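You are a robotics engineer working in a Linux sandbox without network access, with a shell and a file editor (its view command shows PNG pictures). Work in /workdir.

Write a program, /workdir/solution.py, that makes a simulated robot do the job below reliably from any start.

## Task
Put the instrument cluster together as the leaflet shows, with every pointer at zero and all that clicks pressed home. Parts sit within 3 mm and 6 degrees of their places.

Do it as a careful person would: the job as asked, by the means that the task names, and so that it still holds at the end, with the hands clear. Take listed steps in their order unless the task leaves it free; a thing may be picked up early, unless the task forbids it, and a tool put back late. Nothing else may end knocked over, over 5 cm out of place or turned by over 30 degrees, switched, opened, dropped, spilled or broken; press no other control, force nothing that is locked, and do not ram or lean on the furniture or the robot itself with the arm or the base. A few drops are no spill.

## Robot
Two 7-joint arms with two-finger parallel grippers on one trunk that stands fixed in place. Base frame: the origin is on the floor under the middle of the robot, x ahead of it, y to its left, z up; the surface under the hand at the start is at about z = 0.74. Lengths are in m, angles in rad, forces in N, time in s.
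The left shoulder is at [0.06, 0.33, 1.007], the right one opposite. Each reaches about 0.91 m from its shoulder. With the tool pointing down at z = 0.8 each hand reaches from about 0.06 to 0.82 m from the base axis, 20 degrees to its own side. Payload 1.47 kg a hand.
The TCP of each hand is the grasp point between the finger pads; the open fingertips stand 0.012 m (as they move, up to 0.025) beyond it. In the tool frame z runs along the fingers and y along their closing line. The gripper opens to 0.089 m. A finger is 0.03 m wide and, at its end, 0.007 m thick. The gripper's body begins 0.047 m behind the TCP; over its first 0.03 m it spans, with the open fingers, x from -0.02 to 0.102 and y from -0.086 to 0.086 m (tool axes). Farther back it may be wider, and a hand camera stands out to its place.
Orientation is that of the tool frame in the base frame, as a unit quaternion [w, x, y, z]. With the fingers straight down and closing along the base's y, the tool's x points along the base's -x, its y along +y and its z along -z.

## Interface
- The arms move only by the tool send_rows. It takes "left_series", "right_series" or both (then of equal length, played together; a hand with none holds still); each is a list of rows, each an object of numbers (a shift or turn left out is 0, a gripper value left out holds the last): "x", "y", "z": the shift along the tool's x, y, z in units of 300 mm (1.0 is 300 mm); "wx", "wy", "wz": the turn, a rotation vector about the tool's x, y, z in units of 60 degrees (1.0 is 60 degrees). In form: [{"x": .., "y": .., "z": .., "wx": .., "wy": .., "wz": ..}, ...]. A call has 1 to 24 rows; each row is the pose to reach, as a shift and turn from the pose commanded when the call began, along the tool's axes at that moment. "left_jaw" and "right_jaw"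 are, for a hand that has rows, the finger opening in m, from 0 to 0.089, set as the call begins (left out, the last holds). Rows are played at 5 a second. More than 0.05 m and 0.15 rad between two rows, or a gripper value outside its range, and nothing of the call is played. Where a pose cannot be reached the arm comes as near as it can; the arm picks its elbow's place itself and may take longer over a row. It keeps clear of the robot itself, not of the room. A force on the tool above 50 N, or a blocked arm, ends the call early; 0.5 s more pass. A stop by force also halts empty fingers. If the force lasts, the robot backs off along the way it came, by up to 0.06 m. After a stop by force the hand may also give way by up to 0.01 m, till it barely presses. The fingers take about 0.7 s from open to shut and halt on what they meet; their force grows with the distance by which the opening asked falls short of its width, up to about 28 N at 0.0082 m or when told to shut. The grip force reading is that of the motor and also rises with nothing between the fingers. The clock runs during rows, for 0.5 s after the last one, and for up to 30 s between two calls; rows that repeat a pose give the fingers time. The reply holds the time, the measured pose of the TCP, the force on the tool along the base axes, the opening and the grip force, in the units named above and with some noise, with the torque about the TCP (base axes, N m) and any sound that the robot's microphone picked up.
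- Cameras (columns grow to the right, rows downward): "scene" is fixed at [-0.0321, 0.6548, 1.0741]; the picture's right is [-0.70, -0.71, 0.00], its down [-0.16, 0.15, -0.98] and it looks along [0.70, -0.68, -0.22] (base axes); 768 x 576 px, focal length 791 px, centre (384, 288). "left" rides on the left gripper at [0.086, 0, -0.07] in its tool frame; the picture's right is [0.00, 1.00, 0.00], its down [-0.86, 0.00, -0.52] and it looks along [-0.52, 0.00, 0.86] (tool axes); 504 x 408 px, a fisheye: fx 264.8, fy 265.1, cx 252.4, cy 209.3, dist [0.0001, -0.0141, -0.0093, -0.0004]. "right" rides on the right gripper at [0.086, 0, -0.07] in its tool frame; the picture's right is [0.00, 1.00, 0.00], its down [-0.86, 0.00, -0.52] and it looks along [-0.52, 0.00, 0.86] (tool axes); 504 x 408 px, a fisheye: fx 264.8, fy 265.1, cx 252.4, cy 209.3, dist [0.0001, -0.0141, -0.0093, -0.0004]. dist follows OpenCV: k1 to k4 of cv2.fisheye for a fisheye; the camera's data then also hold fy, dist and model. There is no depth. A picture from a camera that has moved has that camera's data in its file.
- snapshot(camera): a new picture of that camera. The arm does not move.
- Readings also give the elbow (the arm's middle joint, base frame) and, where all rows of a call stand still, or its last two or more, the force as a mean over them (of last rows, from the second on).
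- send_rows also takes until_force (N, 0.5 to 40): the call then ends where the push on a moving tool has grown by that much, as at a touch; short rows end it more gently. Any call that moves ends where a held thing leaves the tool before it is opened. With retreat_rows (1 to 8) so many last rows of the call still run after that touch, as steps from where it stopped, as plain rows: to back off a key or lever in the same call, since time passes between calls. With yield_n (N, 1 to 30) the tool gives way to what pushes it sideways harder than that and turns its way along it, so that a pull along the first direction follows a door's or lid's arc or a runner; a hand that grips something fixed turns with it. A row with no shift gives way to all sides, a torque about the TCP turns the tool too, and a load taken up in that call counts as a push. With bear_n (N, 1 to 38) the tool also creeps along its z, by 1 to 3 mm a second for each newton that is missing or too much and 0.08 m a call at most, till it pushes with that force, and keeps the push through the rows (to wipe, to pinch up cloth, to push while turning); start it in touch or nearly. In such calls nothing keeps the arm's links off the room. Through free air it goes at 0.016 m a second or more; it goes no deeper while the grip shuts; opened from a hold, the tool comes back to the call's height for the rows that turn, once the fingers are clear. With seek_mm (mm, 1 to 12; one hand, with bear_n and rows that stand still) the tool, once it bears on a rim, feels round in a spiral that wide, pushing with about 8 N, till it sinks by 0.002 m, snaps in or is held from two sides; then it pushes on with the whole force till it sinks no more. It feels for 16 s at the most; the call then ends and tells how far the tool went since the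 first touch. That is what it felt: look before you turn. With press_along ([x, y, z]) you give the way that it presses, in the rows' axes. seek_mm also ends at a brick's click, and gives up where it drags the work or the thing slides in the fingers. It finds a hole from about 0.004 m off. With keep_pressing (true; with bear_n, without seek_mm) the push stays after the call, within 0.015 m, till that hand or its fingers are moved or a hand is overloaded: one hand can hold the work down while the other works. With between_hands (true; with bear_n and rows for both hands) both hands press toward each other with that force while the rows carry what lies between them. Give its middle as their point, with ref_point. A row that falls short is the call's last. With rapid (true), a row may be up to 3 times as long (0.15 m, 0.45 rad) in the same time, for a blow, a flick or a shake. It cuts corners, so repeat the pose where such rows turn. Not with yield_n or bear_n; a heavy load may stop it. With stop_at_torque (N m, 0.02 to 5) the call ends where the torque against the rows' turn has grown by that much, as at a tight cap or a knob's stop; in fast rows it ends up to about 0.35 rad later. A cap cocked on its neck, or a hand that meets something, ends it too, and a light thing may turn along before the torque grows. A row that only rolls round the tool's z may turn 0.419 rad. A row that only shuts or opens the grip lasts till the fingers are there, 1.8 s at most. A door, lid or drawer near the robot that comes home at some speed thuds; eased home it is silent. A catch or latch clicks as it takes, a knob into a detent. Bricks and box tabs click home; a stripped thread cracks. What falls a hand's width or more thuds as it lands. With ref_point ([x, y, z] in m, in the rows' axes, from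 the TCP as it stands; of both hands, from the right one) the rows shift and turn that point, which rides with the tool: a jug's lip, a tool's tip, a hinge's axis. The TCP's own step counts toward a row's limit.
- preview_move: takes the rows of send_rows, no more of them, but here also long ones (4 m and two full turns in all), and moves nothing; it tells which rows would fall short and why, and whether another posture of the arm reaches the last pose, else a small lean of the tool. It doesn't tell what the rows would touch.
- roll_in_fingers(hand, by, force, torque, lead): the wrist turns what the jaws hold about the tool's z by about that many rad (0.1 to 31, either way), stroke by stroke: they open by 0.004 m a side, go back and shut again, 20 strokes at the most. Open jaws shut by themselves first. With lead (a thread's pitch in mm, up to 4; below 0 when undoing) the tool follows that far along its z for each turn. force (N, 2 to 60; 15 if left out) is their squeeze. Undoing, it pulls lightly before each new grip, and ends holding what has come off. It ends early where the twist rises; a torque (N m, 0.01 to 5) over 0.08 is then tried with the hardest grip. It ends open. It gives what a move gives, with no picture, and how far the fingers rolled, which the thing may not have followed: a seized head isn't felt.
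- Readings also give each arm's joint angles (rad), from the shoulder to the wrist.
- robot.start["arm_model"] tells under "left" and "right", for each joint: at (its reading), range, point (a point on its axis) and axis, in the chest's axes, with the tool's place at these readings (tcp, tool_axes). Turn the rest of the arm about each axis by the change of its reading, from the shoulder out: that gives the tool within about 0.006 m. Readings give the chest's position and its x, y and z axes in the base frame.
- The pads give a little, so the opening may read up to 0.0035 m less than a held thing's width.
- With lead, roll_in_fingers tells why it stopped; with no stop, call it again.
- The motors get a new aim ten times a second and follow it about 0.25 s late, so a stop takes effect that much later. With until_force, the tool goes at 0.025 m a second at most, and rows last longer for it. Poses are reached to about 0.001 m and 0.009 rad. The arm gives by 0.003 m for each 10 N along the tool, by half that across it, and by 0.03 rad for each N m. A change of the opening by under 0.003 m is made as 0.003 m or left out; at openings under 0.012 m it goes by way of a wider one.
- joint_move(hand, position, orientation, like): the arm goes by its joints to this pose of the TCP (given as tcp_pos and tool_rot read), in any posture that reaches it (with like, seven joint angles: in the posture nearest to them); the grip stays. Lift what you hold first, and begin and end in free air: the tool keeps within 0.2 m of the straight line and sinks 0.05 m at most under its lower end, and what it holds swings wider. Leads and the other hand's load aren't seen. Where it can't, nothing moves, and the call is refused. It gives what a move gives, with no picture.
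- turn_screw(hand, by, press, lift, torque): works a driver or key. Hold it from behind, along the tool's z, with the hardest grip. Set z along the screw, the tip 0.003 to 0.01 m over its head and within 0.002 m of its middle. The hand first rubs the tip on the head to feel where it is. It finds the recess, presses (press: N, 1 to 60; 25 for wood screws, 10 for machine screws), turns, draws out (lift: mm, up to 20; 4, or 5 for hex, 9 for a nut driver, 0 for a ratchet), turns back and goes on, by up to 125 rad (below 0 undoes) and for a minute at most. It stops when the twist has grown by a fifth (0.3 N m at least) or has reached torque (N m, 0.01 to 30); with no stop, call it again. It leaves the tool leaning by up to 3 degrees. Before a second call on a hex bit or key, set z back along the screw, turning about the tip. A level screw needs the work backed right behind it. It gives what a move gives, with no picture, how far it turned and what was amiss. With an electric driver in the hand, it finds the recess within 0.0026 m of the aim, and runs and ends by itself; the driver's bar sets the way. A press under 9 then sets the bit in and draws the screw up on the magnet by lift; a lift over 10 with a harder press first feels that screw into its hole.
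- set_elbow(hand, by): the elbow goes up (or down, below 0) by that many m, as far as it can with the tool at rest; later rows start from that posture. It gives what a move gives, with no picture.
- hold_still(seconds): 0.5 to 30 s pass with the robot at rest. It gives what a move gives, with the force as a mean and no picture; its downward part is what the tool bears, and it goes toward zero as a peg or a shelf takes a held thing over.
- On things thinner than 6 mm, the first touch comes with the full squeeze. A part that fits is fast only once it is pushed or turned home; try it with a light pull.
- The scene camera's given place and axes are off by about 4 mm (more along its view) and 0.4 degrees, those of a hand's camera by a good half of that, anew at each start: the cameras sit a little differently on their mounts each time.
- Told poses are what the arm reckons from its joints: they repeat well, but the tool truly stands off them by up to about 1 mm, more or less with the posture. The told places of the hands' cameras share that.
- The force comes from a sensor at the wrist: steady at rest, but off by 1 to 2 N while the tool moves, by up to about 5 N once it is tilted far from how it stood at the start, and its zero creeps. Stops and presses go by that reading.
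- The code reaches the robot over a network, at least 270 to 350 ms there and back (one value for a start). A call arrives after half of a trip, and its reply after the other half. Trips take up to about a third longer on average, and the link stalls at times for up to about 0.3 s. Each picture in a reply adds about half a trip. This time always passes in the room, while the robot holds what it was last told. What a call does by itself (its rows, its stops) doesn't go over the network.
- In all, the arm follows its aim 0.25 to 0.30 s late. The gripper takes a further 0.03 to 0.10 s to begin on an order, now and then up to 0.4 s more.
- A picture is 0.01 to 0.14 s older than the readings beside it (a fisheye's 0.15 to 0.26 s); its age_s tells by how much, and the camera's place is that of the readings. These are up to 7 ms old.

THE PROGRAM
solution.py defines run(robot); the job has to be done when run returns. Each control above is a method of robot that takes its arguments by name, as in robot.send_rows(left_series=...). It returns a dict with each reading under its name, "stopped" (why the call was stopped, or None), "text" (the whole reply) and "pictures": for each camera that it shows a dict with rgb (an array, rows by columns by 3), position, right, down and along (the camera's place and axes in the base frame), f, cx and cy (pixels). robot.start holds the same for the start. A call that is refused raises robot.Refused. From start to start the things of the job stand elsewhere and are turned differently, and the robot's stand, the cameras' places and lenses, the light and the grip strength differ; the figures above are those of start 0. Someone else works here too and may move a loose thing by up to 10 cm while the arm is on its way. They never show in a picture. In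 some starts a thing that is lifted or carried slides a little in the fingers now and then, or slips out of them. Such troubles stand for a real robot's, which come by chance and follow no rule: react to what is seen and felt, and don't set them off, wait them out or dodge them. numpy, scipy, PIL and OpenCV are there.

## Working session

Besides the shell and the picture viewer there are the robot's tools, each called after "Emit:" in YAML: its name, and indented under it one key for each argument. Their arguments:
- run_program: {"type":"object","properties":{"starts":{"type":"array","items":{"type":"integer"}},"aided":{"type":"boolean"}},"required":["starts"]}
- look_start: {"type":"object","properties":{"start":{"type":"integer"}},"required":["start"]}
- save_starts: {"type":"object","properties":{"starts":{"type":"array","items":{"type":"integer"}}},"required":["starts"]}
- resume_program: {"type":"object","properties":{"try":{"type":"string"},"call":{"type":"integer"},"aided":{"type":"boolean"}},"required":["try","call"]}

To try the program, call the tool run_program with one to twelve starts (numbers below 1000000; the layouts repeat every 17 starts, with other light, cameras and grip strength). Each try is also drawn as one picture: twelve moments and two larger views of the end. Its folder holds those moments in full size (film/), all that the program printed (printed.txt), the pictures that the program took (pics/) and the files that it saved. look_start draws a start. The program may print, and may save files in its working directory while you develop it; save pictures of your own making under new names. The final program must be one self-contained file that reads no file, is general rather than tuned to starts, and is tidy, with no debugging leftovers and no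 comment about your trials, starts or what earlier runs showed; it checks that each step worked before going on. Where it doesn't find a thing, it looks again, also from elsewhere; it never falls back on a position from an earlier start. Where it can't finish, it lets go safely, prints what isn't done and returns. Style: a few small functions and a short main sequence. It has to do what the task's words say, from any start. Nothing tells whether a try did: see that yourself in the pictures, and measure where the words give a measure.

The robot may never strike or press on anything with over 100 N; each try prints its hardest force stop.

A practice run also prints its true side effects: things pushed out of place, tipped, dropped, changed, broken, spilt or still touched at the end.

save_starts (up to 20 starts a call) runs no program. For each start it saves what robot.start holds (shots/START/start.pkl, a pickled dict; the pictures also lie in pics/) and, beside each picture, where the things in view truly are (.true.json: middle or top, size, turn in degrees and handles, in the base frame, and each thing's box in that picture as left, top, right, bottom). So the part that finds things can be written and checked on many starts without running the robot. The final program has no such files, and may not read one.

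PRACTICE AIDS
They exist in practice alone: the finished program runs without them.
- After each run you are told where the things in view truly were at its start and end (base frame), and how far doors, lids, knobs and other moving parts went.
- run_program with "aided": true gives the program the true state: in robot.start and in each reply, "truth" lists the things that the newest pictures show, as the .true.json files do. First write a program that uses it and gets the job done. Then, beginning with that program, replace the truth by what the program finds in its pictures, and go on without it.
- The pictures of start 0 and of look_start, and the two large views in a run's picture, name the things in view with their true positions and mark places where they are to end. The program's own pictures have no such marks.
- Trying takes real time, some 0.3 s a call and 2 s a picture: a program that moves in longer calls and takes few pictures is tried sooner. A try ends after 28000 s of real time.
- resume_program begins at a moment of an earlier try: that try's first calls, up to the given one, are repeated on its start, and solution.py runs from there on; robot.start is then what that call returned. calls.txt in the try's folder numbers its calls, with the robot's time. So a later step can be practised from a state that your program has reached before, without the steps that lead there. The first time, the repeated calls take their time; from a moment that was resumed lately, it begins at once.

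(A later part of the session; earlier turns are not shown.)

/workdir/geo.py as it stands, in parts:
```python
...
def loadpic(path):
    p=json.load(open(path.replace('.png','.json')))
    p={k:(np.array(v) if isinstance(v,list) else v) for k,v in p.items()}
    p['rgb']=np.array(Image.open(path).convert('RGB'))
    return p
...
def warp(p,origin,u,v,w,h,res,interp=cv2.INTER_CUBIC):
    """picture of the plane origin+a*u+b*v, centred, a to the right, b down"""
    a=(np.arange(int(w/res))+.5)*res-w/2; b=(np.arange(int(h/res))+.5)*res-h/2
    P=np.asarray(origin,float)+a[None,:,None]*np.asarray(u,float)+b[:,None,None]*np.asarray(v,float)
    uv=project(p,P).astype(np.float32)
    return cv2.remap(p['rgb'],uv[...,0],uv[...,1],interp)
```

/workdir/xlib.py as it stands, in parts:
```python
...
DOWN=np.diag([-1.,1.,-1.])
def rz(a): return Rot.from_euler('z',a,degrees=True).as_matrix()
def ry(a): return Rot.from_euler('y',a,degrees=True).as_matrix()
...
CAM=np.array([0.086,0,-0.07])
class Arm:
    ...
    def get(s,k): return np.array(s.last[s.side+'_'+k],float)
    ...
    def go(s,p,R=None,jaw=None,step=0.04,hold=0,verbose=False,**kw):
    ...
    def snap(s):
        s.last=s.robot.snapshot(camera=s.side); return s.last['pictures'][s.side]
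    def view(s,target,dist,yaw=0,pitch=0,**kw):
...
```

```bash
cd /workdir; head -c 600 runs/003_start0/printed.txt; echo; grep SHORT runs/003_start0/printed.txt | head -5; cat > sheet.py <<'EOF'
import sys,glob
from geo import *
def sheet(files,out,cols=3,k=1.0,box=None,flip=True):
    ims=[]
    for f in files:
        im=np.array(Image.open(f).convert('RGB'))
        if flip and 'scene' not in f: im=im[::-1,::-1]
        if box: im=im[box[1]:box[3],box[0]:box[2]]
        im=np.ascontiguousarray(cv2.resize(im,None,fx=k,fy=k,interpolation=cv2.INTER_CUBIC if k>=1 else cv2.INTER_AREA))
        cv2.putText(im,f.split('/')[-1][:-4],(2,14),0,0.5,(255,255,0),1)
        ims.append(im)
    tile(ims,out,cols)
def tile(ims,out,cols):
    h=max(i.shape[0] for i in ims); w=max(i.shape[1] for i in ims); rows=-(-len(ims)//cols)
    W=np.zeros((rows*h,cols*w,3),np.uint8)
    for j,i in enumerate(ims): W[j//cols*h:j//cols*h+i.shape[0],j%cols*w:j%cols*w+i.shape[1]]=i
    Image.fromarray(W).save(out)
if __name__=='__main__':
    run=glob.glob(f'runs/{sys.argv[1]}*')[0]; a,b=map(int,sys.argv[2:4])
    fs=sorted(glob.glob(run+'/pics/*.png'))[a:b]
    sheet(fs,sys.argv[4] if len(sys.argv)>4 else 'v/a.png')
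EOF
python3 sheet.py 003 3 9 v/a.png; python3 sheet.py 003 9 18 v/b.png; python3 sheet.py 003 18 30 v/c.png
```

```text
[{'name': 'cluster circuit board', 'centre': [0.653, -0.08, 0.786], 'size': [0.248, 0.096, 0.052], 'yaw': -90.0, 'tilt': 0, 'foot_top_z': [0.76, 0.812]}, {'name': 'dial plate', 'centre': [0.653, 0.205, 0.763], 'size': [0.248, 0.096, 0.03], 'yaw': -90.0, 'tilt': 0, 'foot_top_z': [0.748, 0.778]}, {'name': 'blue dial lamp', 'centre': [0.532, 0.091, 0.754], 'size': [0.012, 0.012, 0.019], 'yaw': -98.0, 'tilt': 90, 'foot_top_z': [0.747, 0.761]}, {'name': 'blue dial lamp', 'centre': [0.734, 0.271, 0.746], 'size': [0.012, 0.012, 0.019], 'yaw': -10.0, 'tilt': 90, 'foot_top_z': [0.739, 0.753]}, {'name':
SHORT ['right hand out of reach, approached as far as the arm can: row 5 (row 5: joint 7 at its end (1 is at the shoulder); short by 0.016 m and 0.14 rad)', "right joints allow a turn about the tool's z of: [6.109, 0.0]"]
SHORT ['right hand out of reach, approached as far as the arm can: row 1 (row 1: joint 7 at its end (1 is at the shoulder); short by 0.015 m and 0.122 rad)', "right joints allow a turn about the tool's z of: [6.109, 0.0]"]
SHORT ['right hand out of reach, approached as far as the arm can: row 1 (row 1: joint 7 at its end (1 is at the shoulder); short by 0.024 m and 0.14 rad)', "right joints allow a turn about the tool's z of: [6.109, 0.0]"]
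SHORT ['left hand out of reach, approached as far as the arm can: row 7 (row 7: joint 7 at its end (1 is at the shoulder); short by 0.012 m and 0.157 rad)', "left joints allow a turn about the tool's z of: [0.0, -6.109]"]
SHORT ['left hand out of reach, approached as far as the arm can: row 1 (row 1: joint 7 at its end (1 is at the shoulder); short by 0.003 m and 0.122 rad)', "left joints allow a turn about the tool's z of: [0.0, -6.109]"]
```

View /workdir/v/a.png

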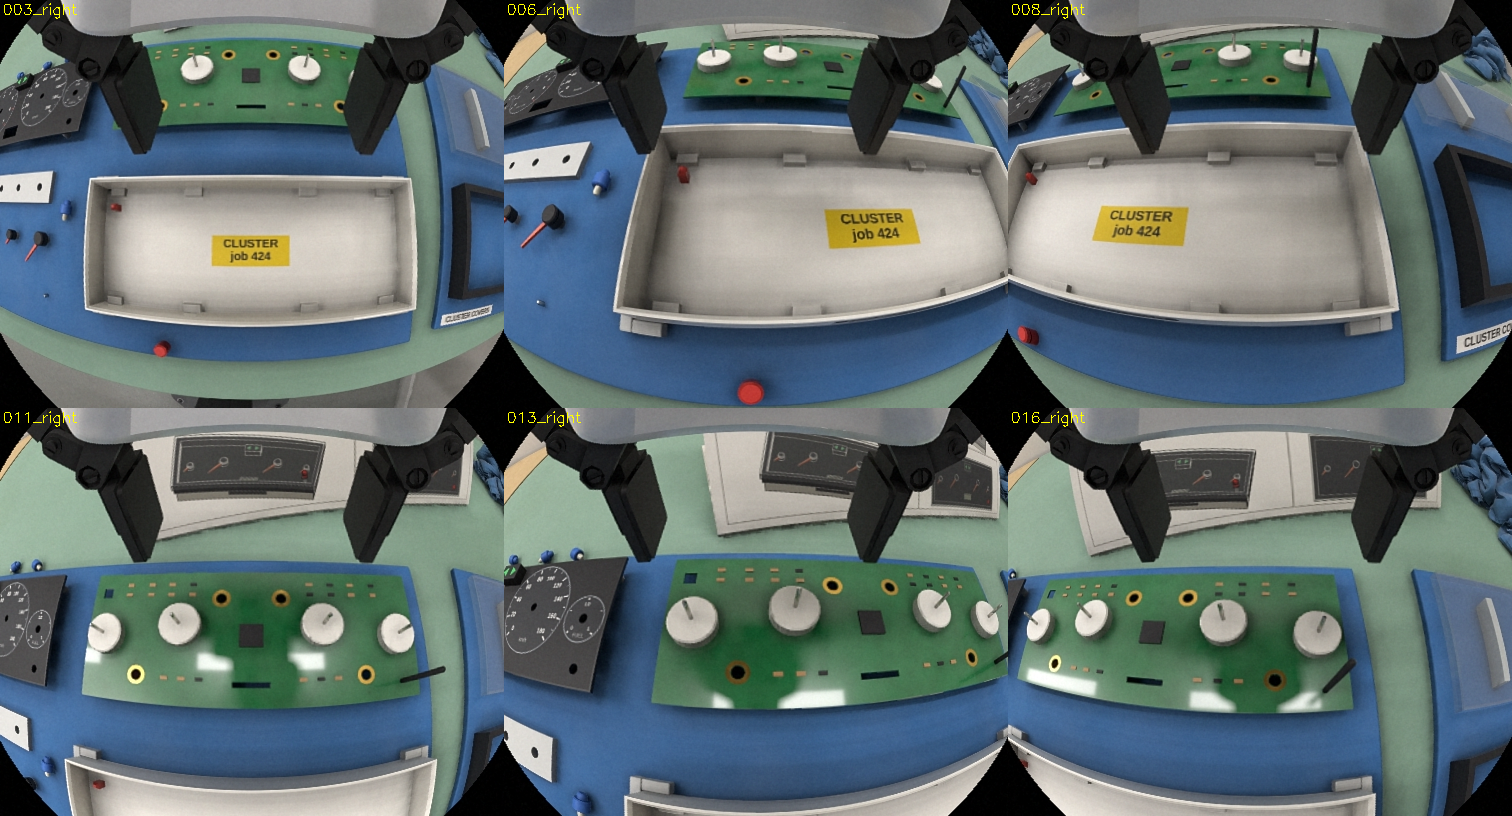

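View /workdir/v/b.png

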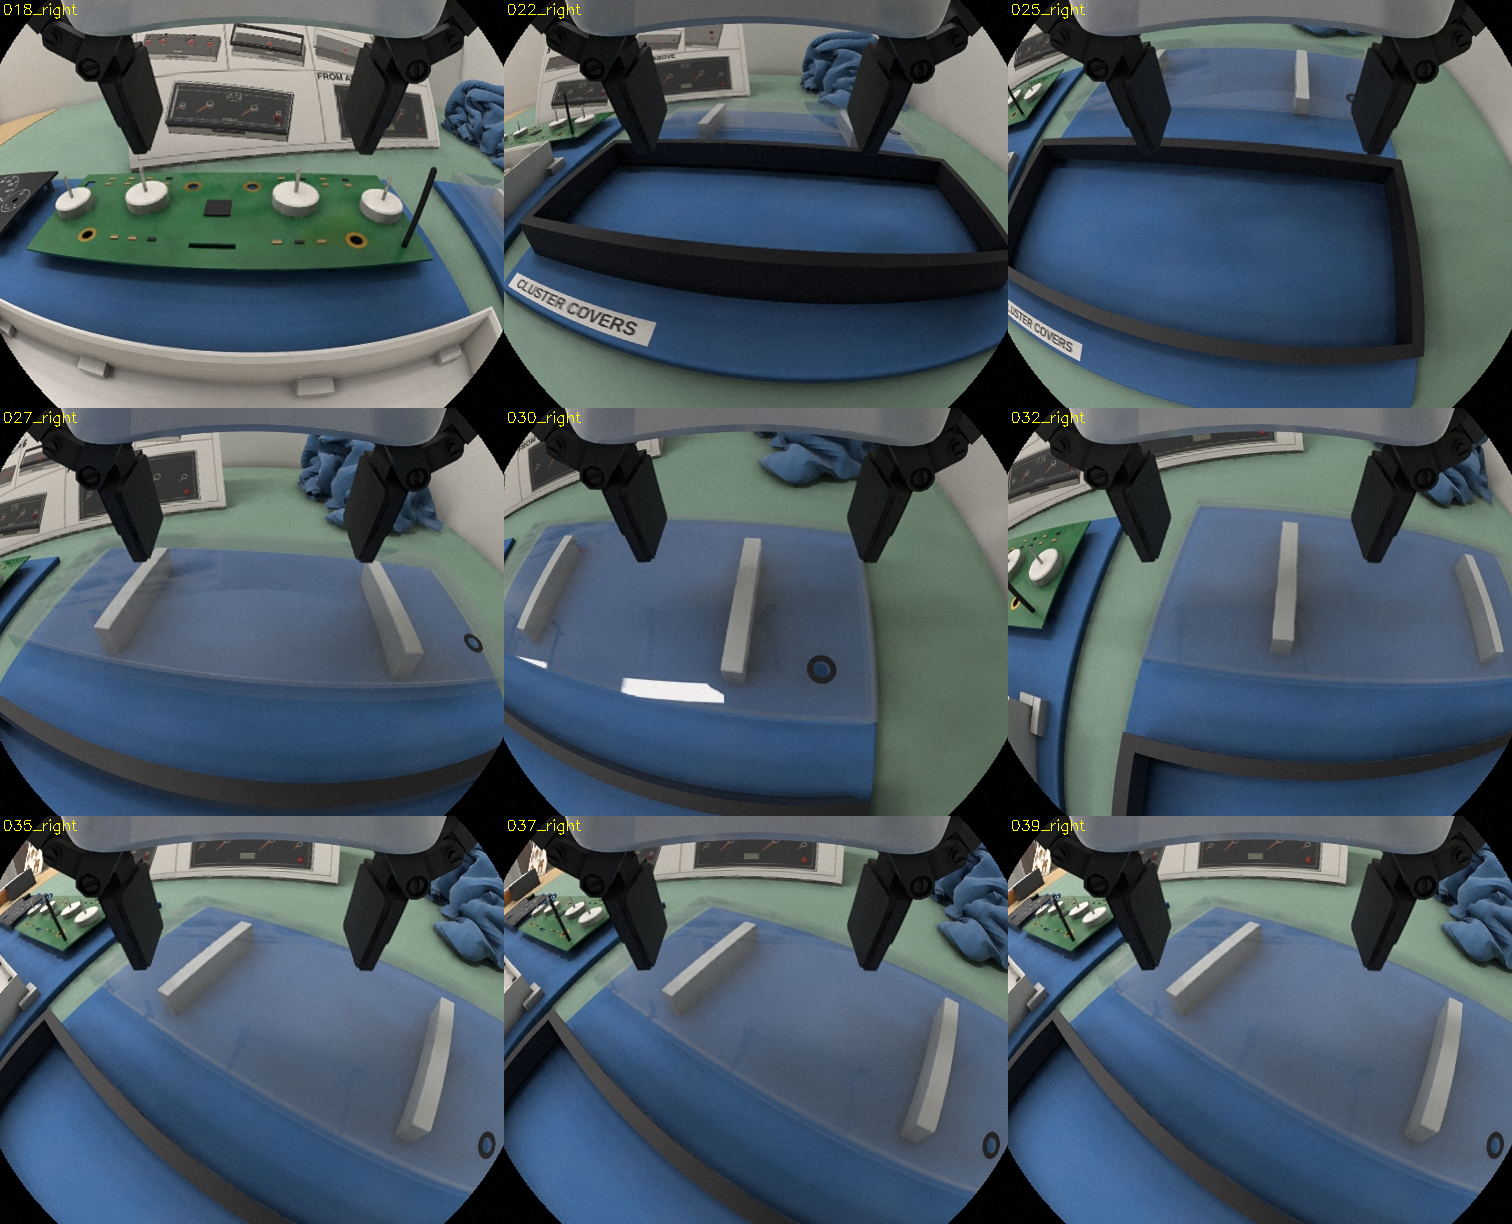

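View /workdir/v/c.png

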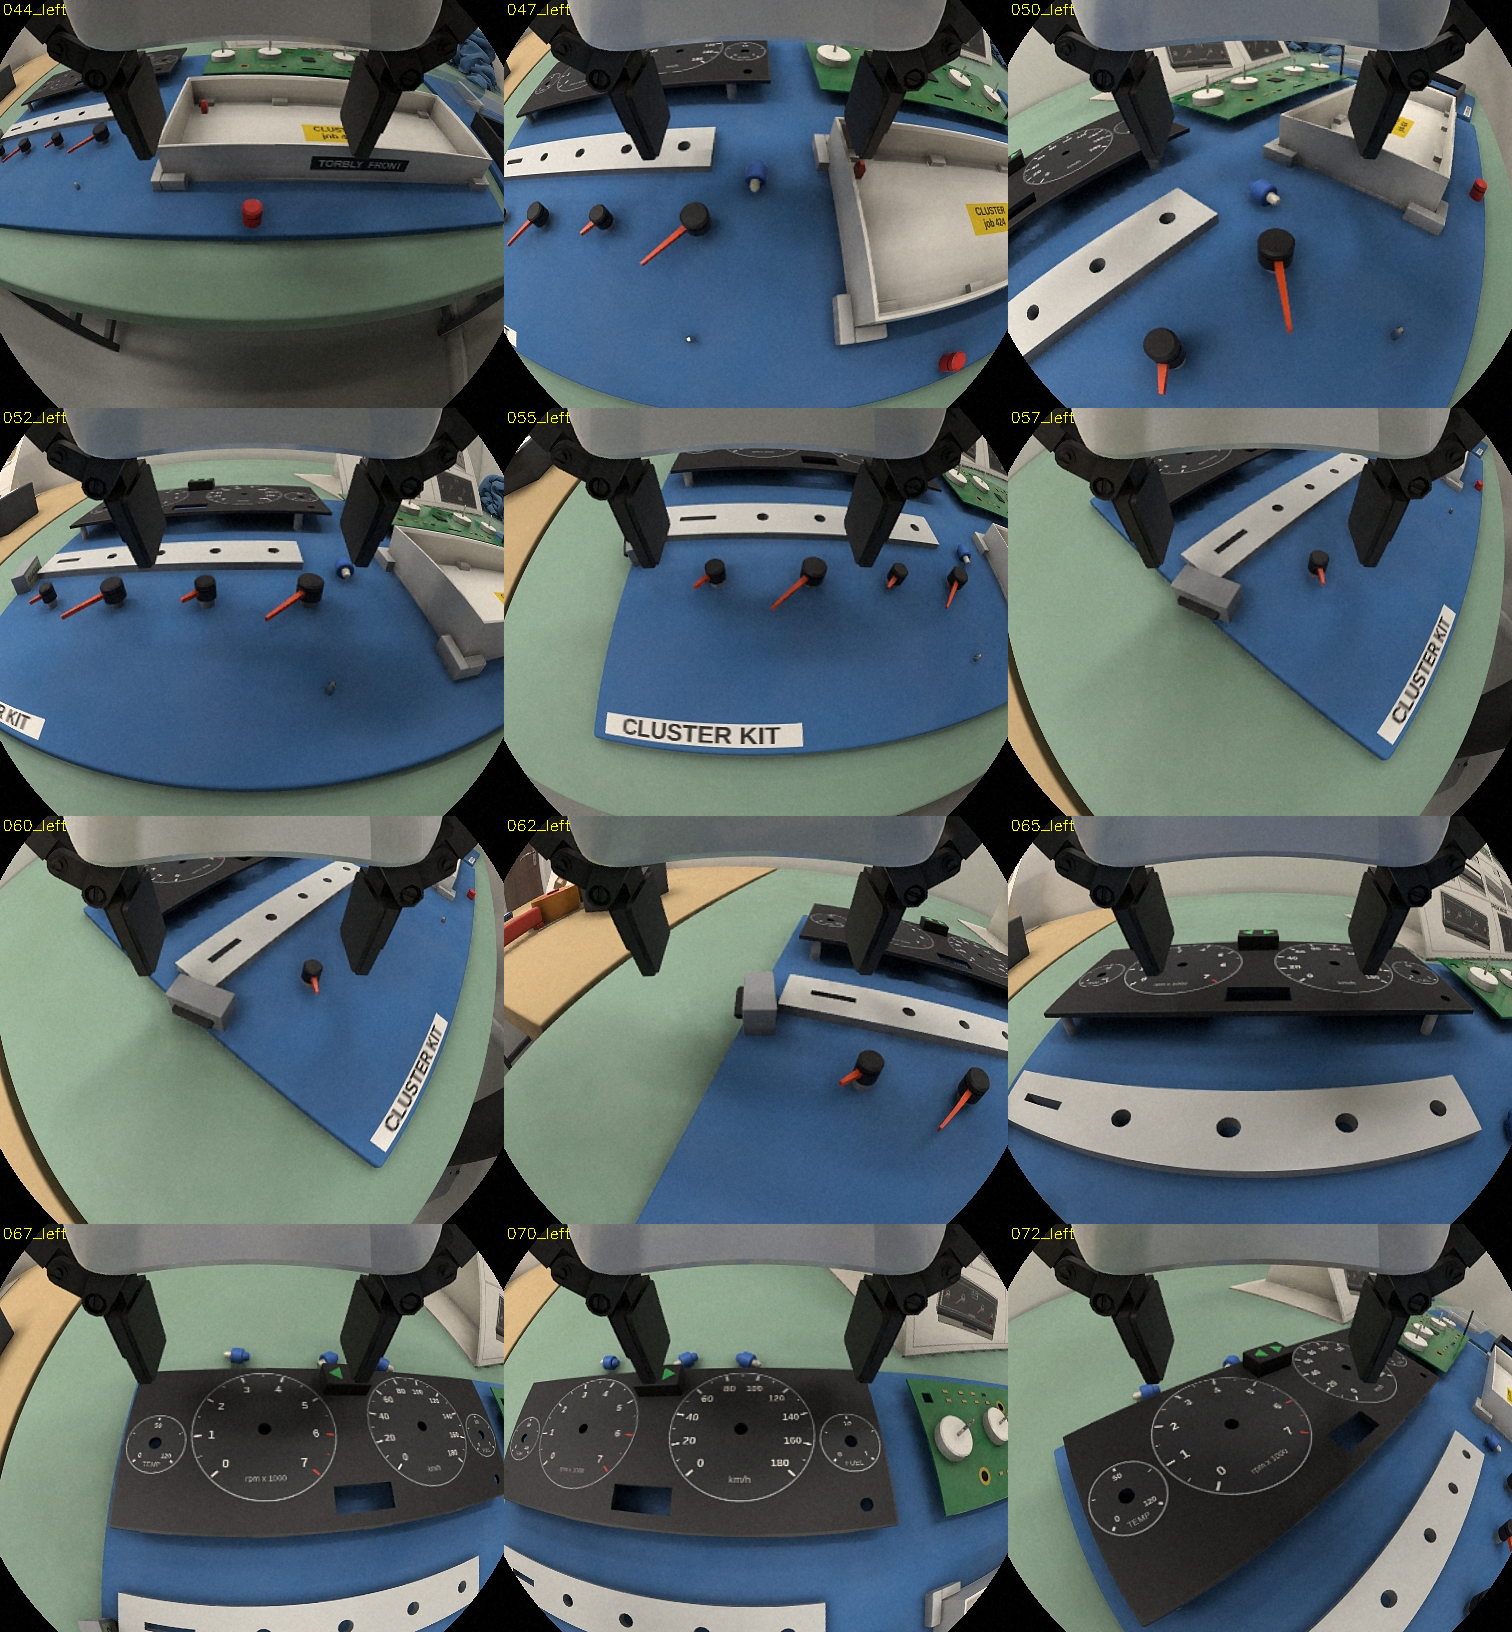

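```bash
cd /workdir; cat >> geo.py <<'EOF'
def zoom(p,P,size=0.04,px=360,up=(0,0,1)):
    """virtual pinhole view centred at P, size m wide at P"""
    P=np.asarray(P,float); d=P-p['position']; d/=np.linalg.norm(d)
    r=np.cross(d,up); r/=np.linalg.norm(r); dn=np.cross(d,r)
    return warp(p,P,r,dn,size,size,size/px)
EOF
python3 -c "
from sheet import *
P=lambda n: loadpic(f'runs/003_start0/pics/{n}.png')
ims=[zoom(P('047_left'),[0.532,0.091,0.754],0.03),zoom(P('050_left'),[0.532,0.091,0.754],0.03),zoom(P('067_left'),[0.734,0.271,0.746],0.03),zoom(P('070_left'),[0.732,0.155,0.746],0.03),
zoom(P('060_left'),[0.534,0.339,0.756],0.05),zoom(P('062_left'),[0.534,0.339,0.756],0.05),zoom(P('052_left'),[0.534,0.339,0.756],0.05),zoom(P('044_left'),[0.42,-0.009,0.754],0.03),
zoom(P('052_left'),[0.5,0.177,0.757],0.03),zoom(P('052_left'),[0.5,0.123,0.757],0.03),zoom(P('065_left'),[0.69,0.205,0.772],0.05),zoom(P('006_right'),[0.535,0.025,0.76],0.05)]
tile(ims,'v/a.png',4)
"
```

```text
(no output)
```

View /workdir/v/a.png

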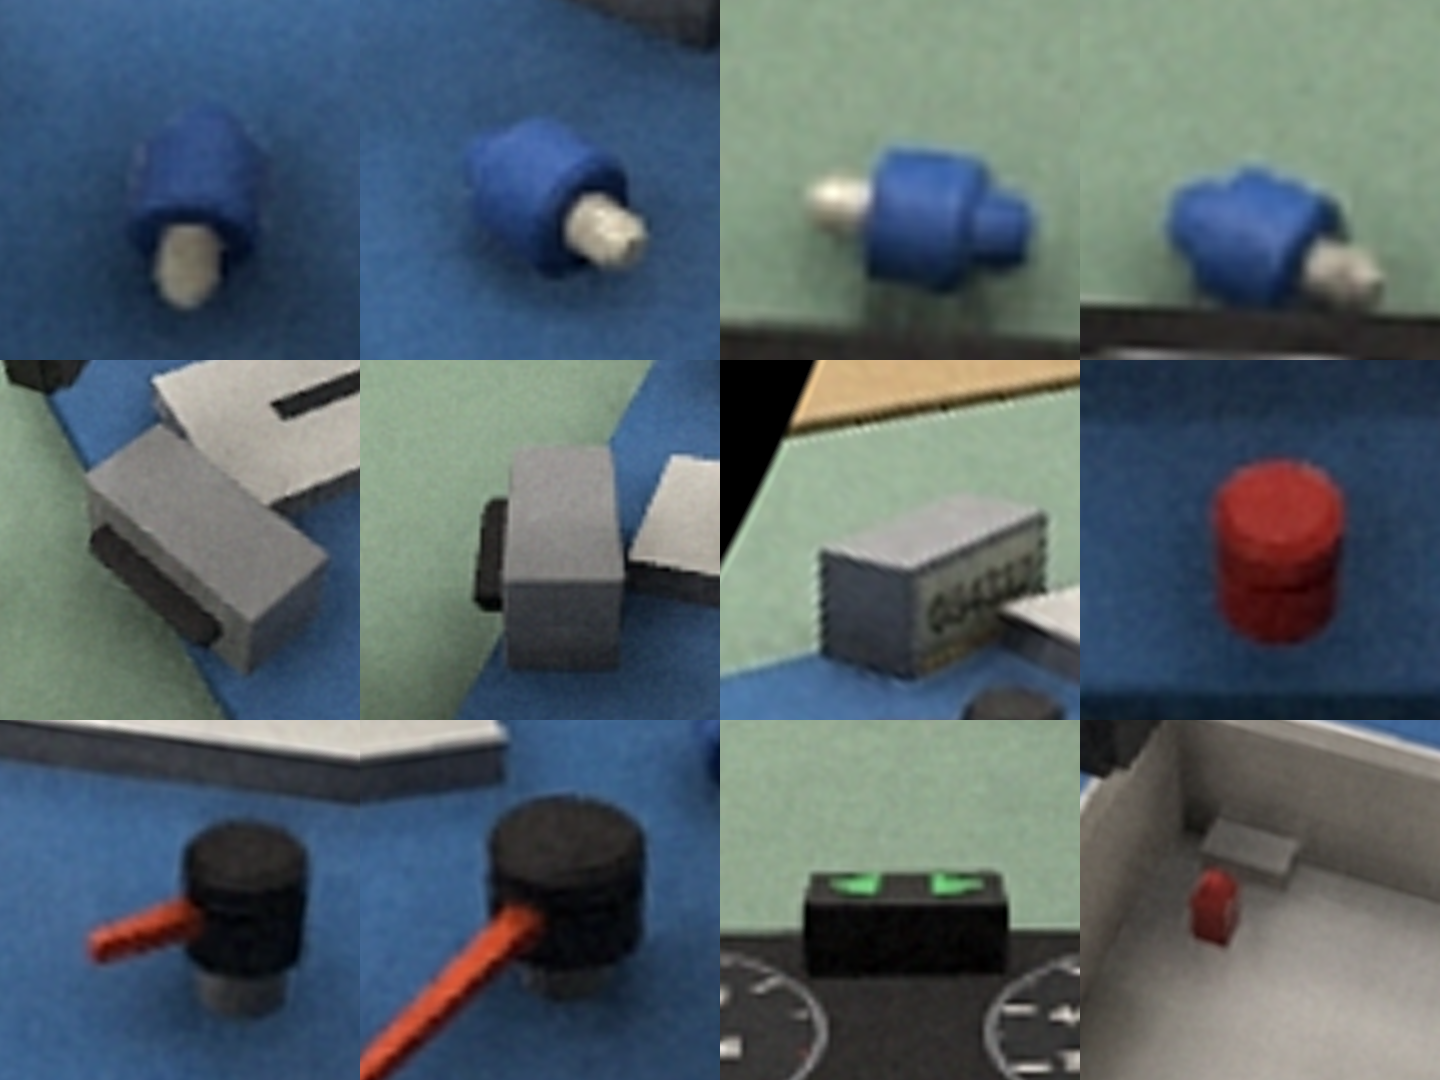

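```bash
cd /workdir
python3 -c "
from sheet import *
P=lambda n: loadpic(f'runs/003_start0/pics/{n}.png')
def grid(im,w,h,res):
    im=np.ascontiguousarray(im)
    for x in range(-130,131,10):
        u=int(round((x/1e3+w/2)/res-.5)); cv2.line(im,(u,0),(u,8),(255,255,0),1); cv2.putText(im,str(x),(u-10,20),0,0.35,(255,255,0),1)
    for y in range(-60,61,10):
        u=int(round((h/2-y/1e3)/res-.5)); cv2.line(im,(0,u),(8,u),(255,255,0),1); cv2.putText(im,str(y),(10,u+4),0,0.35,(255,255,0),1)
    return im
w,h,res=0.28,0.115,0.0002
a=grid(warp(P('011_right'),[0.653,-0.08,0.762],[0,-1,0],[-1,0,0],w,h,res),w,h,res)
p=loadpic('runs/002_start0/pics/056_left.png')
b=grid(warp(p,[0.653,0.205,0.768],[0,-1,0],[-1,0,0],w,h,res),w,h,res)
tile([a,b],'v/a.png',1)
"
```

```text
(no output)
```

View /workdir/v/a.png

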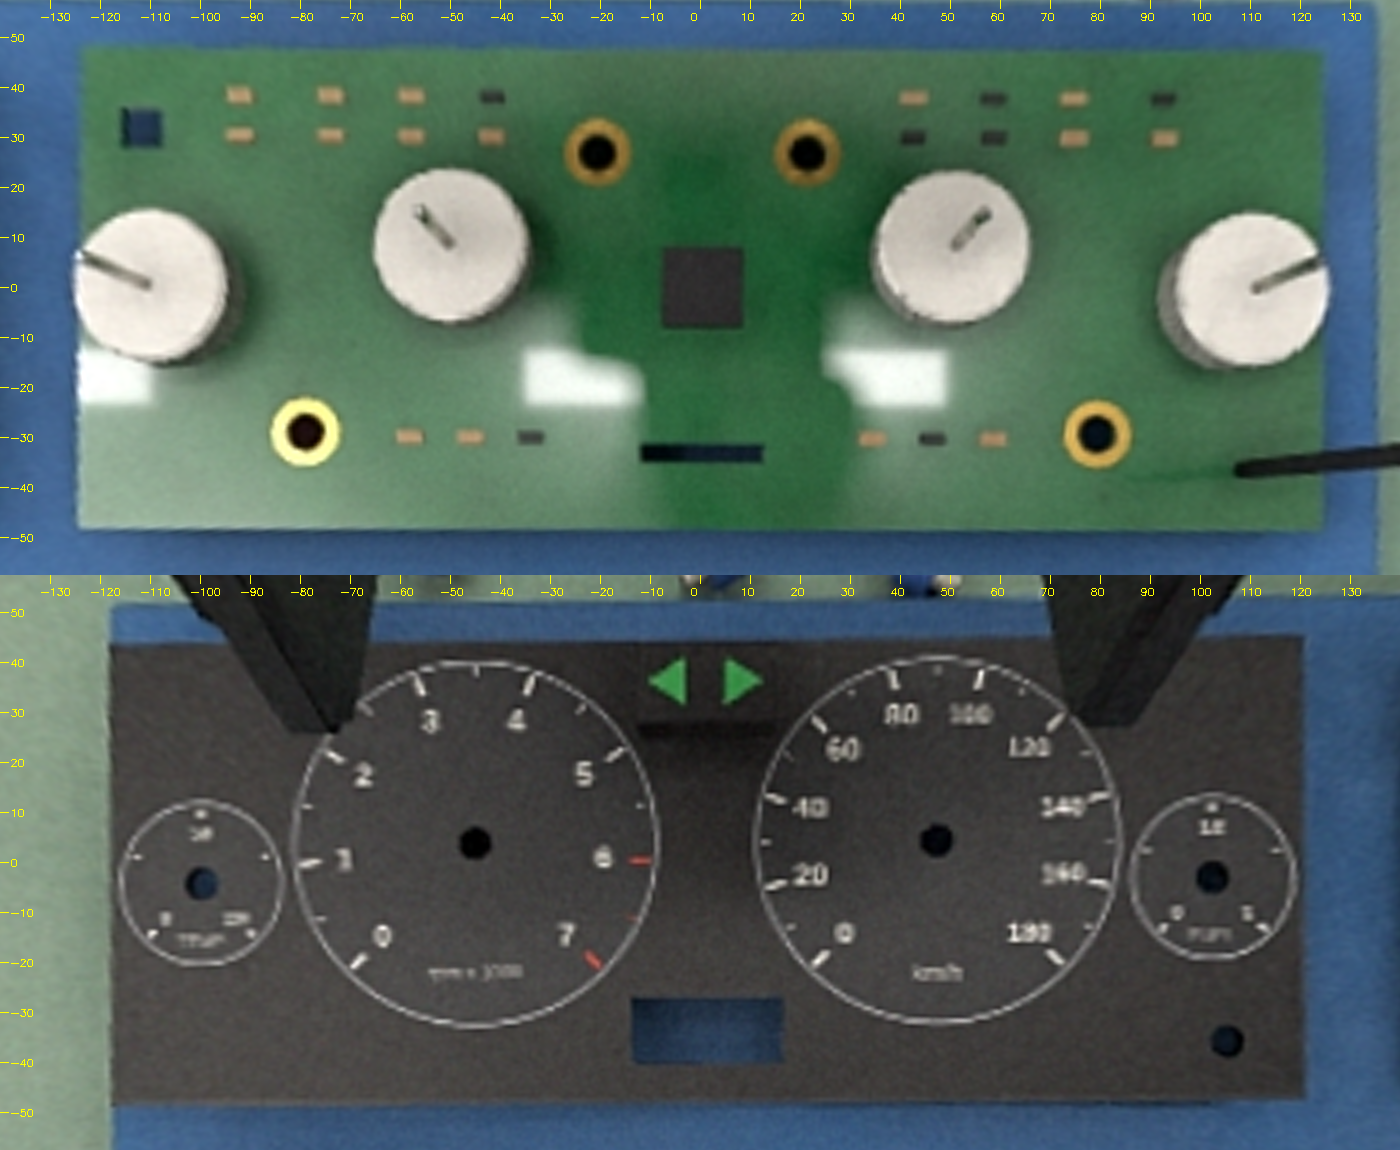

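```bash
cd /workdir; cat > devlog.py <<'EOF'
import pickle as _pk
class Logged:
    """development only: records every call and reply"""
    def __init__(s,robot):
        s._r=robot; s.start=robot.start; s.Refused=robot.Refused; s.n=0; s.f=open('log.pkl','wb'); s._put('start',{},robot.start)
    def _put(s,name,kw,r):
        d={k:v for k,v in r.items() if k!='pictures'}
        d['pictures']={c:{a:b for a,b in p.items() if a!='rgb'} for c,p in (r.get('pictures') or {}).items()}
        _pk.dump((s.n,name,kw,d),s.f); s.f.flush()
    def __getattr__(s,name):
        fn=getattr(s._r,name)
        def call(**kw):
            r=fn(**kw); s.n+=1; s._put(name,kw,r); return r
        return call
EOF
cat >> geo.py <<'EOF'
import glob
def rundir(n): return sorted(glob.glob(f'/workdir/runs/{n:03d}_*'))[0]
def loadlog(n):
    out=[]; f=open(rundir(n)+'/log.pkl','rb')
    while True:
        try: out.append(pickle.load(f))
        except EOFError: break
    files=sorted(glob.glob(rundir(n)+'/pics/*.png')); q={c:[x for x in files if x.endswith(c+'.png')] for c in('left','right','scene')}
    for i,name,kw,d in out:
        for c,p in d['pictures'].items():
            if q[c]: p['file']=q[c].pop(0)
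    return out
def withrgb(p):
    p=dict(p); p['rgb']=np.array(Image.open(p['file']).convert('RGB')); return p
EOF
cat > x3.py <<'EOF'
def run(robot):
    robot=Logged(robot)
    L,Rr=Arm(robot,'left'),Arm(robot,'right')
    np.set_printoptions(suppress=True,precision=4,linewidth=200)
    def tell(A):
        p=A.snap(); C=np.array([p['right'],p['down'],p['along']])
        print('   cam-cmd mm',np.round((p['position']-A.p-A.R@CAM)*1e3,2),'tcp-cmd',np.round((A.get('tcp_pos')-A.p)*1e3,2),'along',A.R.T@p['along'],'right',A.R.T@p['right'],'w',A.get('grip_width'),A.get('finger_force'))
    L.go([0.40,0.35,1.0],DOWN)
    Rr.go([0.50,-0.08,0.83],DOWN); tell(Rr); tell(Rr); tell(Rr)
    for d in ([0.0003,0,0],[0.0003,0,0],[0.0003,0,0],[-0.0003,0,0],[-0.0003,0,0],[0,0.0005,0],[0,-0.0005,0],[0,0,-0.01],[0,0,-0.01],[0,0.03,0],[0,-0.03,0],[0.02,0,0],[-0.02,0,0]):
        Rr.go(Rr.p+d); tell(Rr)
    Rr.go([0.50,-0.08,0.83],DOWN)
    for j in (0.06,0.04,0.03,0.02,0.012,0.006,0.0):
        Rr.go(Rr.p,jaw=j,hold=3); tell(Rr)
    # left hand looks at the right one from the side
    Rr.go([0.50,-0.08,0.87],DOWN)
    L.go([0.50,0.03,0.90],rz(-40)@ry(-25)@DOWN); L.snap()
    Rr.go(Rr.p,jaw=0.012,hold=3); L.snap()
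    Rr.go(Rr.p,rz(-50)@DOWN); L.snap()
    Rr.go(Rr.p,jaw=0.04,hold=3); L.snap()
    Rr.go(Rr.p,jaw=0.089,hold=3); L.snap()
    Rr.go([0.40,0.0,0.90],DOWN,jaw=0.0) if False else None
    L.go([0.45,0.30,0.95],DOWN)
    # touch the small board's surroundings: fingertip length against opening
    for j in (0.0,0.012,0.03,0.06,0.089):
        Rr.go([0.44,-0.25,0.83] if False else [0.49,-0.41,0.83],DOWN,jaw=j)
        Rr.go([0.49,-0.41,0.78],hold=2)
        Rr.go([0.49,-0.41,0.75],step=0.003,until_force=3,verbose=(j==0))
        Rr.last=robot.hold_still(seconds=0.5); print('touch',j,Rr.get('tcp_pos'),Rr.get('ft_force'))
        Rr.go(Rr.p+[0,0,0.02]); tell(Rr)
    print(robot.preview_move(right_series=[{'x':-2.0}])['text'])
EOF
cat xlib.py devlog.py x3.py > solution.py
```

```text
(no output)
```

Emit:
run_program:
  starts: [0]

```text
start 0: the program crashed; ended at 5 s after 3 calls; force stops 0; side effects: none; picture: runs/004_start0/film.png
truly, at the start (base frame, m): cluster circuit board middle [0.653, -0.08, 0.786], turned -90.0 degrees; dial plate middle [0.653, 0.205, 0.763], turned -90.0 degrees; blue dial lamp middle [0.532, 0.091, 0.754], turned -98.0 degrees; blue dial lamp middle [0.734, 0.271, 0.746], turned -10.0 degrees; mileage display middle [0.534, 0.339, 0.756], turned 18.0 degrees; long orange pointer middle [0.494, 0.129, 0.759], turned -90.0 degrees; long orange pointer middle [0.494, 0.237, 0.759], turned -90.0 degrees; short orange pointer middle [0.5, 0.177, 0.759], turned -90.0 degrees; short orange pointer middle [0.5, 0.285, 0.759], turned -90.0 degrees; black cluster hood middle [0.487, -0.408, 0.759], turned -96.0 degrees; clear cluster lens middle [0.634, -0.424, 0.763], turned -96.0 degrees; red trip button middle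 [0.42, -0.009, 0.754], turned -32.0 degrees; cluster housing middle [0.503, -0.08, 0.763], turned -90.0 degrees; wide blue kit board middle [0.565, 0.058, 0.75], turned -90.0 degrees; small blue kit board middle [0.554, -0.415, 0.753], turned -96.0 degrees
truly, at the end (base frame, m): cluster circuit board middle [0.653, -0.08, 0.786], turned -90.0 degrees; dial plate middle [0.653, 0.205, 0.763], turned -90.0 degrees; blue dial lamp middle [0.532, 0.091, 0.754], turned -98.0 degrees; mileage display middle [0.534, 0.339, 0.756], turned 18.0 degrees; long orange pointer middle [0.494, 0.129, 0.759], turned -90.0 degrees; long orange pointer middle [0.494, 0.237, 0.759], turned -90.0 degrees; short orange pointer middle [0.5, 0.177, 0.759], turned -90.0 degrees; short orange pointer middle [0.5, 0.285, 0.759], turned -90.0 degrees; black cluster hood middle [0.487, -0.408, 0.759], turned -96.0 degrees; clear cluster lens middle [0.634, -0.424, 0.763], turned -96.0 degrees; red trip button middle [0.42, -0.009, 0.754], turned -32.0 degrees; cluster housing middle [0.503, -0.08, 0.763], turned -90.0 degrees; wide blue kit board middle [0.565, 0.058, 0.75], turned -90.0 degrees; small blue kit board middle [0.554, -0.415, 0.753], turned -96.0 degrees; cluster leaflet middle [0.883, -0.162, 0.873], turned -77.0 degrees
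left t=2.0 at [0.3996 0.3498 0.9991] err mm [-0.4 -0.2 -0.9] deg [-0.11  0.    0.  ] F [ 0.1 -0.1  0.2] w 0.0889 q [ 0.506 -0.529 -0.473  2.382 -0.244  1.246 -2.972] pics []
right t=4.1 at [ 0.5001 -0.0804  0.8294] err mm [ 0.1 -0.4 -0.6] deg [ 0.11  0.23 -0.11] F [-0.1 -0.3 -0.2] w 0.0889 q [ 1.337  0.463 -0.878  2.054  0.482  0.841 -2.962] pics []
Traceback (most recent call last):
  File "solution.py", line 72, in run
    Rr.go([0.50,-0.08,0.83],DOWN); tell(Rr); tell(Rr); tell(Rr)
                                   ~~~~^^^^
  File "solution.py", line 70, in tell
    print('   cam-cmd mm',np.round((p['position']-A.p-A.R@CAM)*1e3,2),'tcp-cmd',np.round((A.get('tcp_pos')-A.p)*1e3,2),'along',A.R.T@p['along'],'right',A.R.T@p['right'],'w',A.get('grip_width'),A.get('finger_force'))
                                                                                          ~~~~~^^^^^^^^^^^
  File "solution.py", line 16, in get
    def get(s,k): return np.array(s.last[s.side+'_'+k],float)
                                  ~~~~~~^^^^^^^^^^^^^^
KeyError: 'right_tcp_pos'
```

```bash
cd /workdir; python3 -c "
from geo import *
print(loadlog(4)[-1])
"; sed -i "s/s.last=s.robot.snapshot(camera=s.side); return s.last\['pictures'\]\[s.side\]/s.shot=s.robot.snapshot(camera=s.side); return s.shot['pictures'][s.side]/" xlib.py; cat xlib.py devlog.py x3.py > solution.py
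```

```text
(3, 'snapshot', {'camera': 'right'}, {'stopped': None, 'text': 'taken', 'taken': '', 'pictures': {'right': {'position': array([ 0.4138, -0.0801,  0.8996]), 'right': array([-7.e-04,  1.e+00,  1.e-03]), 'down': array([0.8573, 0.    , 0.5148]), 'along': array([ 0.5148,  0.0012, -0.8573]), 'f': 264.8, 'cx': 252.4, 'cy': 209.3, 'fy': 265.1, 'dist': array([ 0.0001, -0.0141, -0.0093, -0.0004]), 'model': 'fisheye', 'age_s': 0.186, 'file': '/workdir/runs/004_start0/pics/003_right.png'}}})
```

Emit:
run_program:
  starts: [0]
  aided: true

```text
start 0: the program ran to its end; ended at 110 s after 89 calls; force stops 0; side effects: none; picture: runs/005_start0/film.png
truly, at the start (base frame, m): cluster circuit board middle [0.653, -0.08, 0.786], turned -90.0 degrees; dial plate middle [0.653, 0.205, 0.763], turned -90.0 degrees; blue dial lamp middle [0.532, 0.091, 0.754], turned -98.0 degrees; blue dial lamp middle [0.734, 0.271, 0.746], turned -10.0 degrees; mileage display middle [0.534, 0.339, 0.756], turned 18.0 degrees; long orange pointer middle [0.494, 0.129, 0.759], turned -90.0 degrees; long orange pointer middle [0.494, 0.237, 0.759], turned -90.0 degrees; short orange pointer middle [0.5, 0.177, 0.759], turned -90.0 degrees; short orange pointer middle [0.5, 0.285, 0.759], turned -90.0 degrees; black cluster hood middle [0.487, -0.408, 0.759], turned -96.0 degrees; clear cluster lens middle [0.634, -0.424, 0.763], turned -96.0 degrees; red trip button middle [0.42, -0.009, 0.754], turned -32.0 degrees; cluster housing middle [0.503, -0.08, 0.763], turned -90.0 degrees; wide blue kit board middle [0.565, 0.058, 0.75], turned -90.0 degrees; small blue kit board middle [0.554, -0.415, 0.753], turned -96.0 degrees
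truly, at the end (base frame, m): cluster circuit board middle [0.653, -0.08, 0.786], turned -90.0 degrees; dial plate middle [0.653, 0.205, 0.763], turned -90.0 degrees; blue dial lamp middle [0.532, 0.091, 0.754], turned -98.0 degrees; blue dial lamp middle [0.734, 0.271, 0.746], turned -10.0 degrees; mileage display middle [0.534, 0.339, 0.756], turned 18.0 degrees; long orange pointer middle [0.494, 0.129, 0.759], turned -90.0 degrees; long orange pointer middle [0.494, 0.237, 0.759], turned -90.0 degrees; short orange pointer middle [0.5, 0.177, 0.759], turned -90.0 degrees; short orange pointer middle [0.5, 0.285, 0.759], turned -90.0 degrees; black cluster hood middle [0.487, -0.408, 0.759], turned -96.0 degrees; clear cluster lens middle [0.634, -0.424, 0.763], turned -96.0 degrees; red trip button middle [0.42, -0.009, 0.754], turned -32.0 degrees; small blue kit board middle [0.554, -0.415, 0.753], turned -96.0 degrees; cluster housing middle [0.503, -0.08, 0.763], turned -90.0 degrees; wide blue kit board middle [0.565, 0.058, 0.75], turned -90.0 degrees
 ] deg [-0.11 -0.   -0.  ] F [ 0.5 -0.4  0.3] w 0.0299 q [-1.325  0.475  1.134  2.327 -0.688  0.724 -2.831] pics []
   cam-cmd mm [0.2  0.22 0.1 ] tcp-cmd [ 0.  -0.2  0. ] along [-0.5159 -0.0009  0.8566] right [0.0008 1.     0.0016] w 0.0299 0.2
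right t=93.6 at [ 0.4903 -0.4101  0.8301] err mm [ 0.3 -0.1  0.1] deg [ 0.11 -0.11  0.11] F [ 0.   0.  -0.1] w 0.0601 q [-1.48   0.431  1.316  2.314 -0.593  0.803 -2.894] pics []
right t=95.3 at [ 0.4895 -0.41    0.7799] err mm [-0.5  0.  -0.1] deg [ 0.11 -0.23  0.11] F [0.2 0.1 0.5] w 0.0601 q [-1.299  0.518  1.096  2.325 -0.744  0.705 -2.796] pics []
STOP stopped in row 6 (right hand): the force on the tool changed by as much as was asked; the commanded pose now lies on the row's line, as far along as the tool got
right t=97.4 at [ 0.4901 -0.4103  0.7697] err mm [0. 0. 0.] deg [0. 0. 0.] F [ 0.1 -0.2  1. ] w 0.0601 q [-1.265  0.539  1.052  2.32  -0.777  0.688 -2.775] pics []
touch 0.06 [ 0.49   -0.4101  0.7697] [ 0.  -0.4  0.9]
right t=99.8 at [ 0.4899 -0.4102  0.7897] err mm [-0.2  0.1 -0. ] deg [0.11 0.   0.  ] F [-0.2  0.   0.5] w 0.0601 q [-1.33   0.497  1.133  2.327 -0.71   0.719 -2.819] pics []
   cam-cmd mm [ 0.18  0.47 -0.26] tcp-cmd [-0.2  0.1 -0. ] along [-0.5157  0.0011  0.8568] right [ 0.0011  1.     -0.0006] w 0.0601 0.1
right t=101.9 at [ 0.4904 -0.4093  0.8302] err mm [0.4 0.7 0.2] deg [-0.    0.23  0.23] F [0.2 0.3 0.2] w 0.0889 q [-1.477  0.447  1.321  2.307 -0.611  0.82  -2.88 ] pics []
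right t=103.6 at [ 0.4906 -0.4094  0.7795] err mm [ 0.6  0.6 -0.5] deg [0.   0.46 0.11] F [0.  0.  0.3] w 0.0889 q [-1.297  0.536  1.101  2.311 -0.757  0.728 -2.786] pics []
STOP stopped in row 9 (right hand): the force on the tool changed by as much as was asked; the commanded pose now lies on the row's line, as far along as the tool got
right t=106.3 at [ 0.4907 -0.4096  0.7609] err mm [0. 0. 0.] deg [0. 0. 0.] F [-0.4  0.3  0.2] w 0.0889 q [-1.241  0.572  1.03   2.307 -0.815  0.696 -2.747] pics []
touch 0.089 [ 0.4907 -0.4096  0.7609] [-0.3  0.2  0.4]
right t=109.0 at [ 0.4904 -0.4097  0.7808] err mm [-0.3 -0.1 -0.1] deg [0. 0. 0.] F [0.  0.1 0.5] w 0.0889 q [-1.3    0.531  1.105  2.313 -0.75   0.728 -2.789] pics []
   cam-cmd mm [-0.56  0.17 -0.29] tcp-cmd [-0.3 -0.1 -0.1] along [-0.5175 -0.0003  0.8557] right [0.0005 1.     0.0007] w 0.0889 0.1
right hand would fall short: row 1 (row 1: joint 7 at its end (1 is at the shoulder); short by 0.311 m and 0.0 rad; no clear posture reaches the last pose from here)
```

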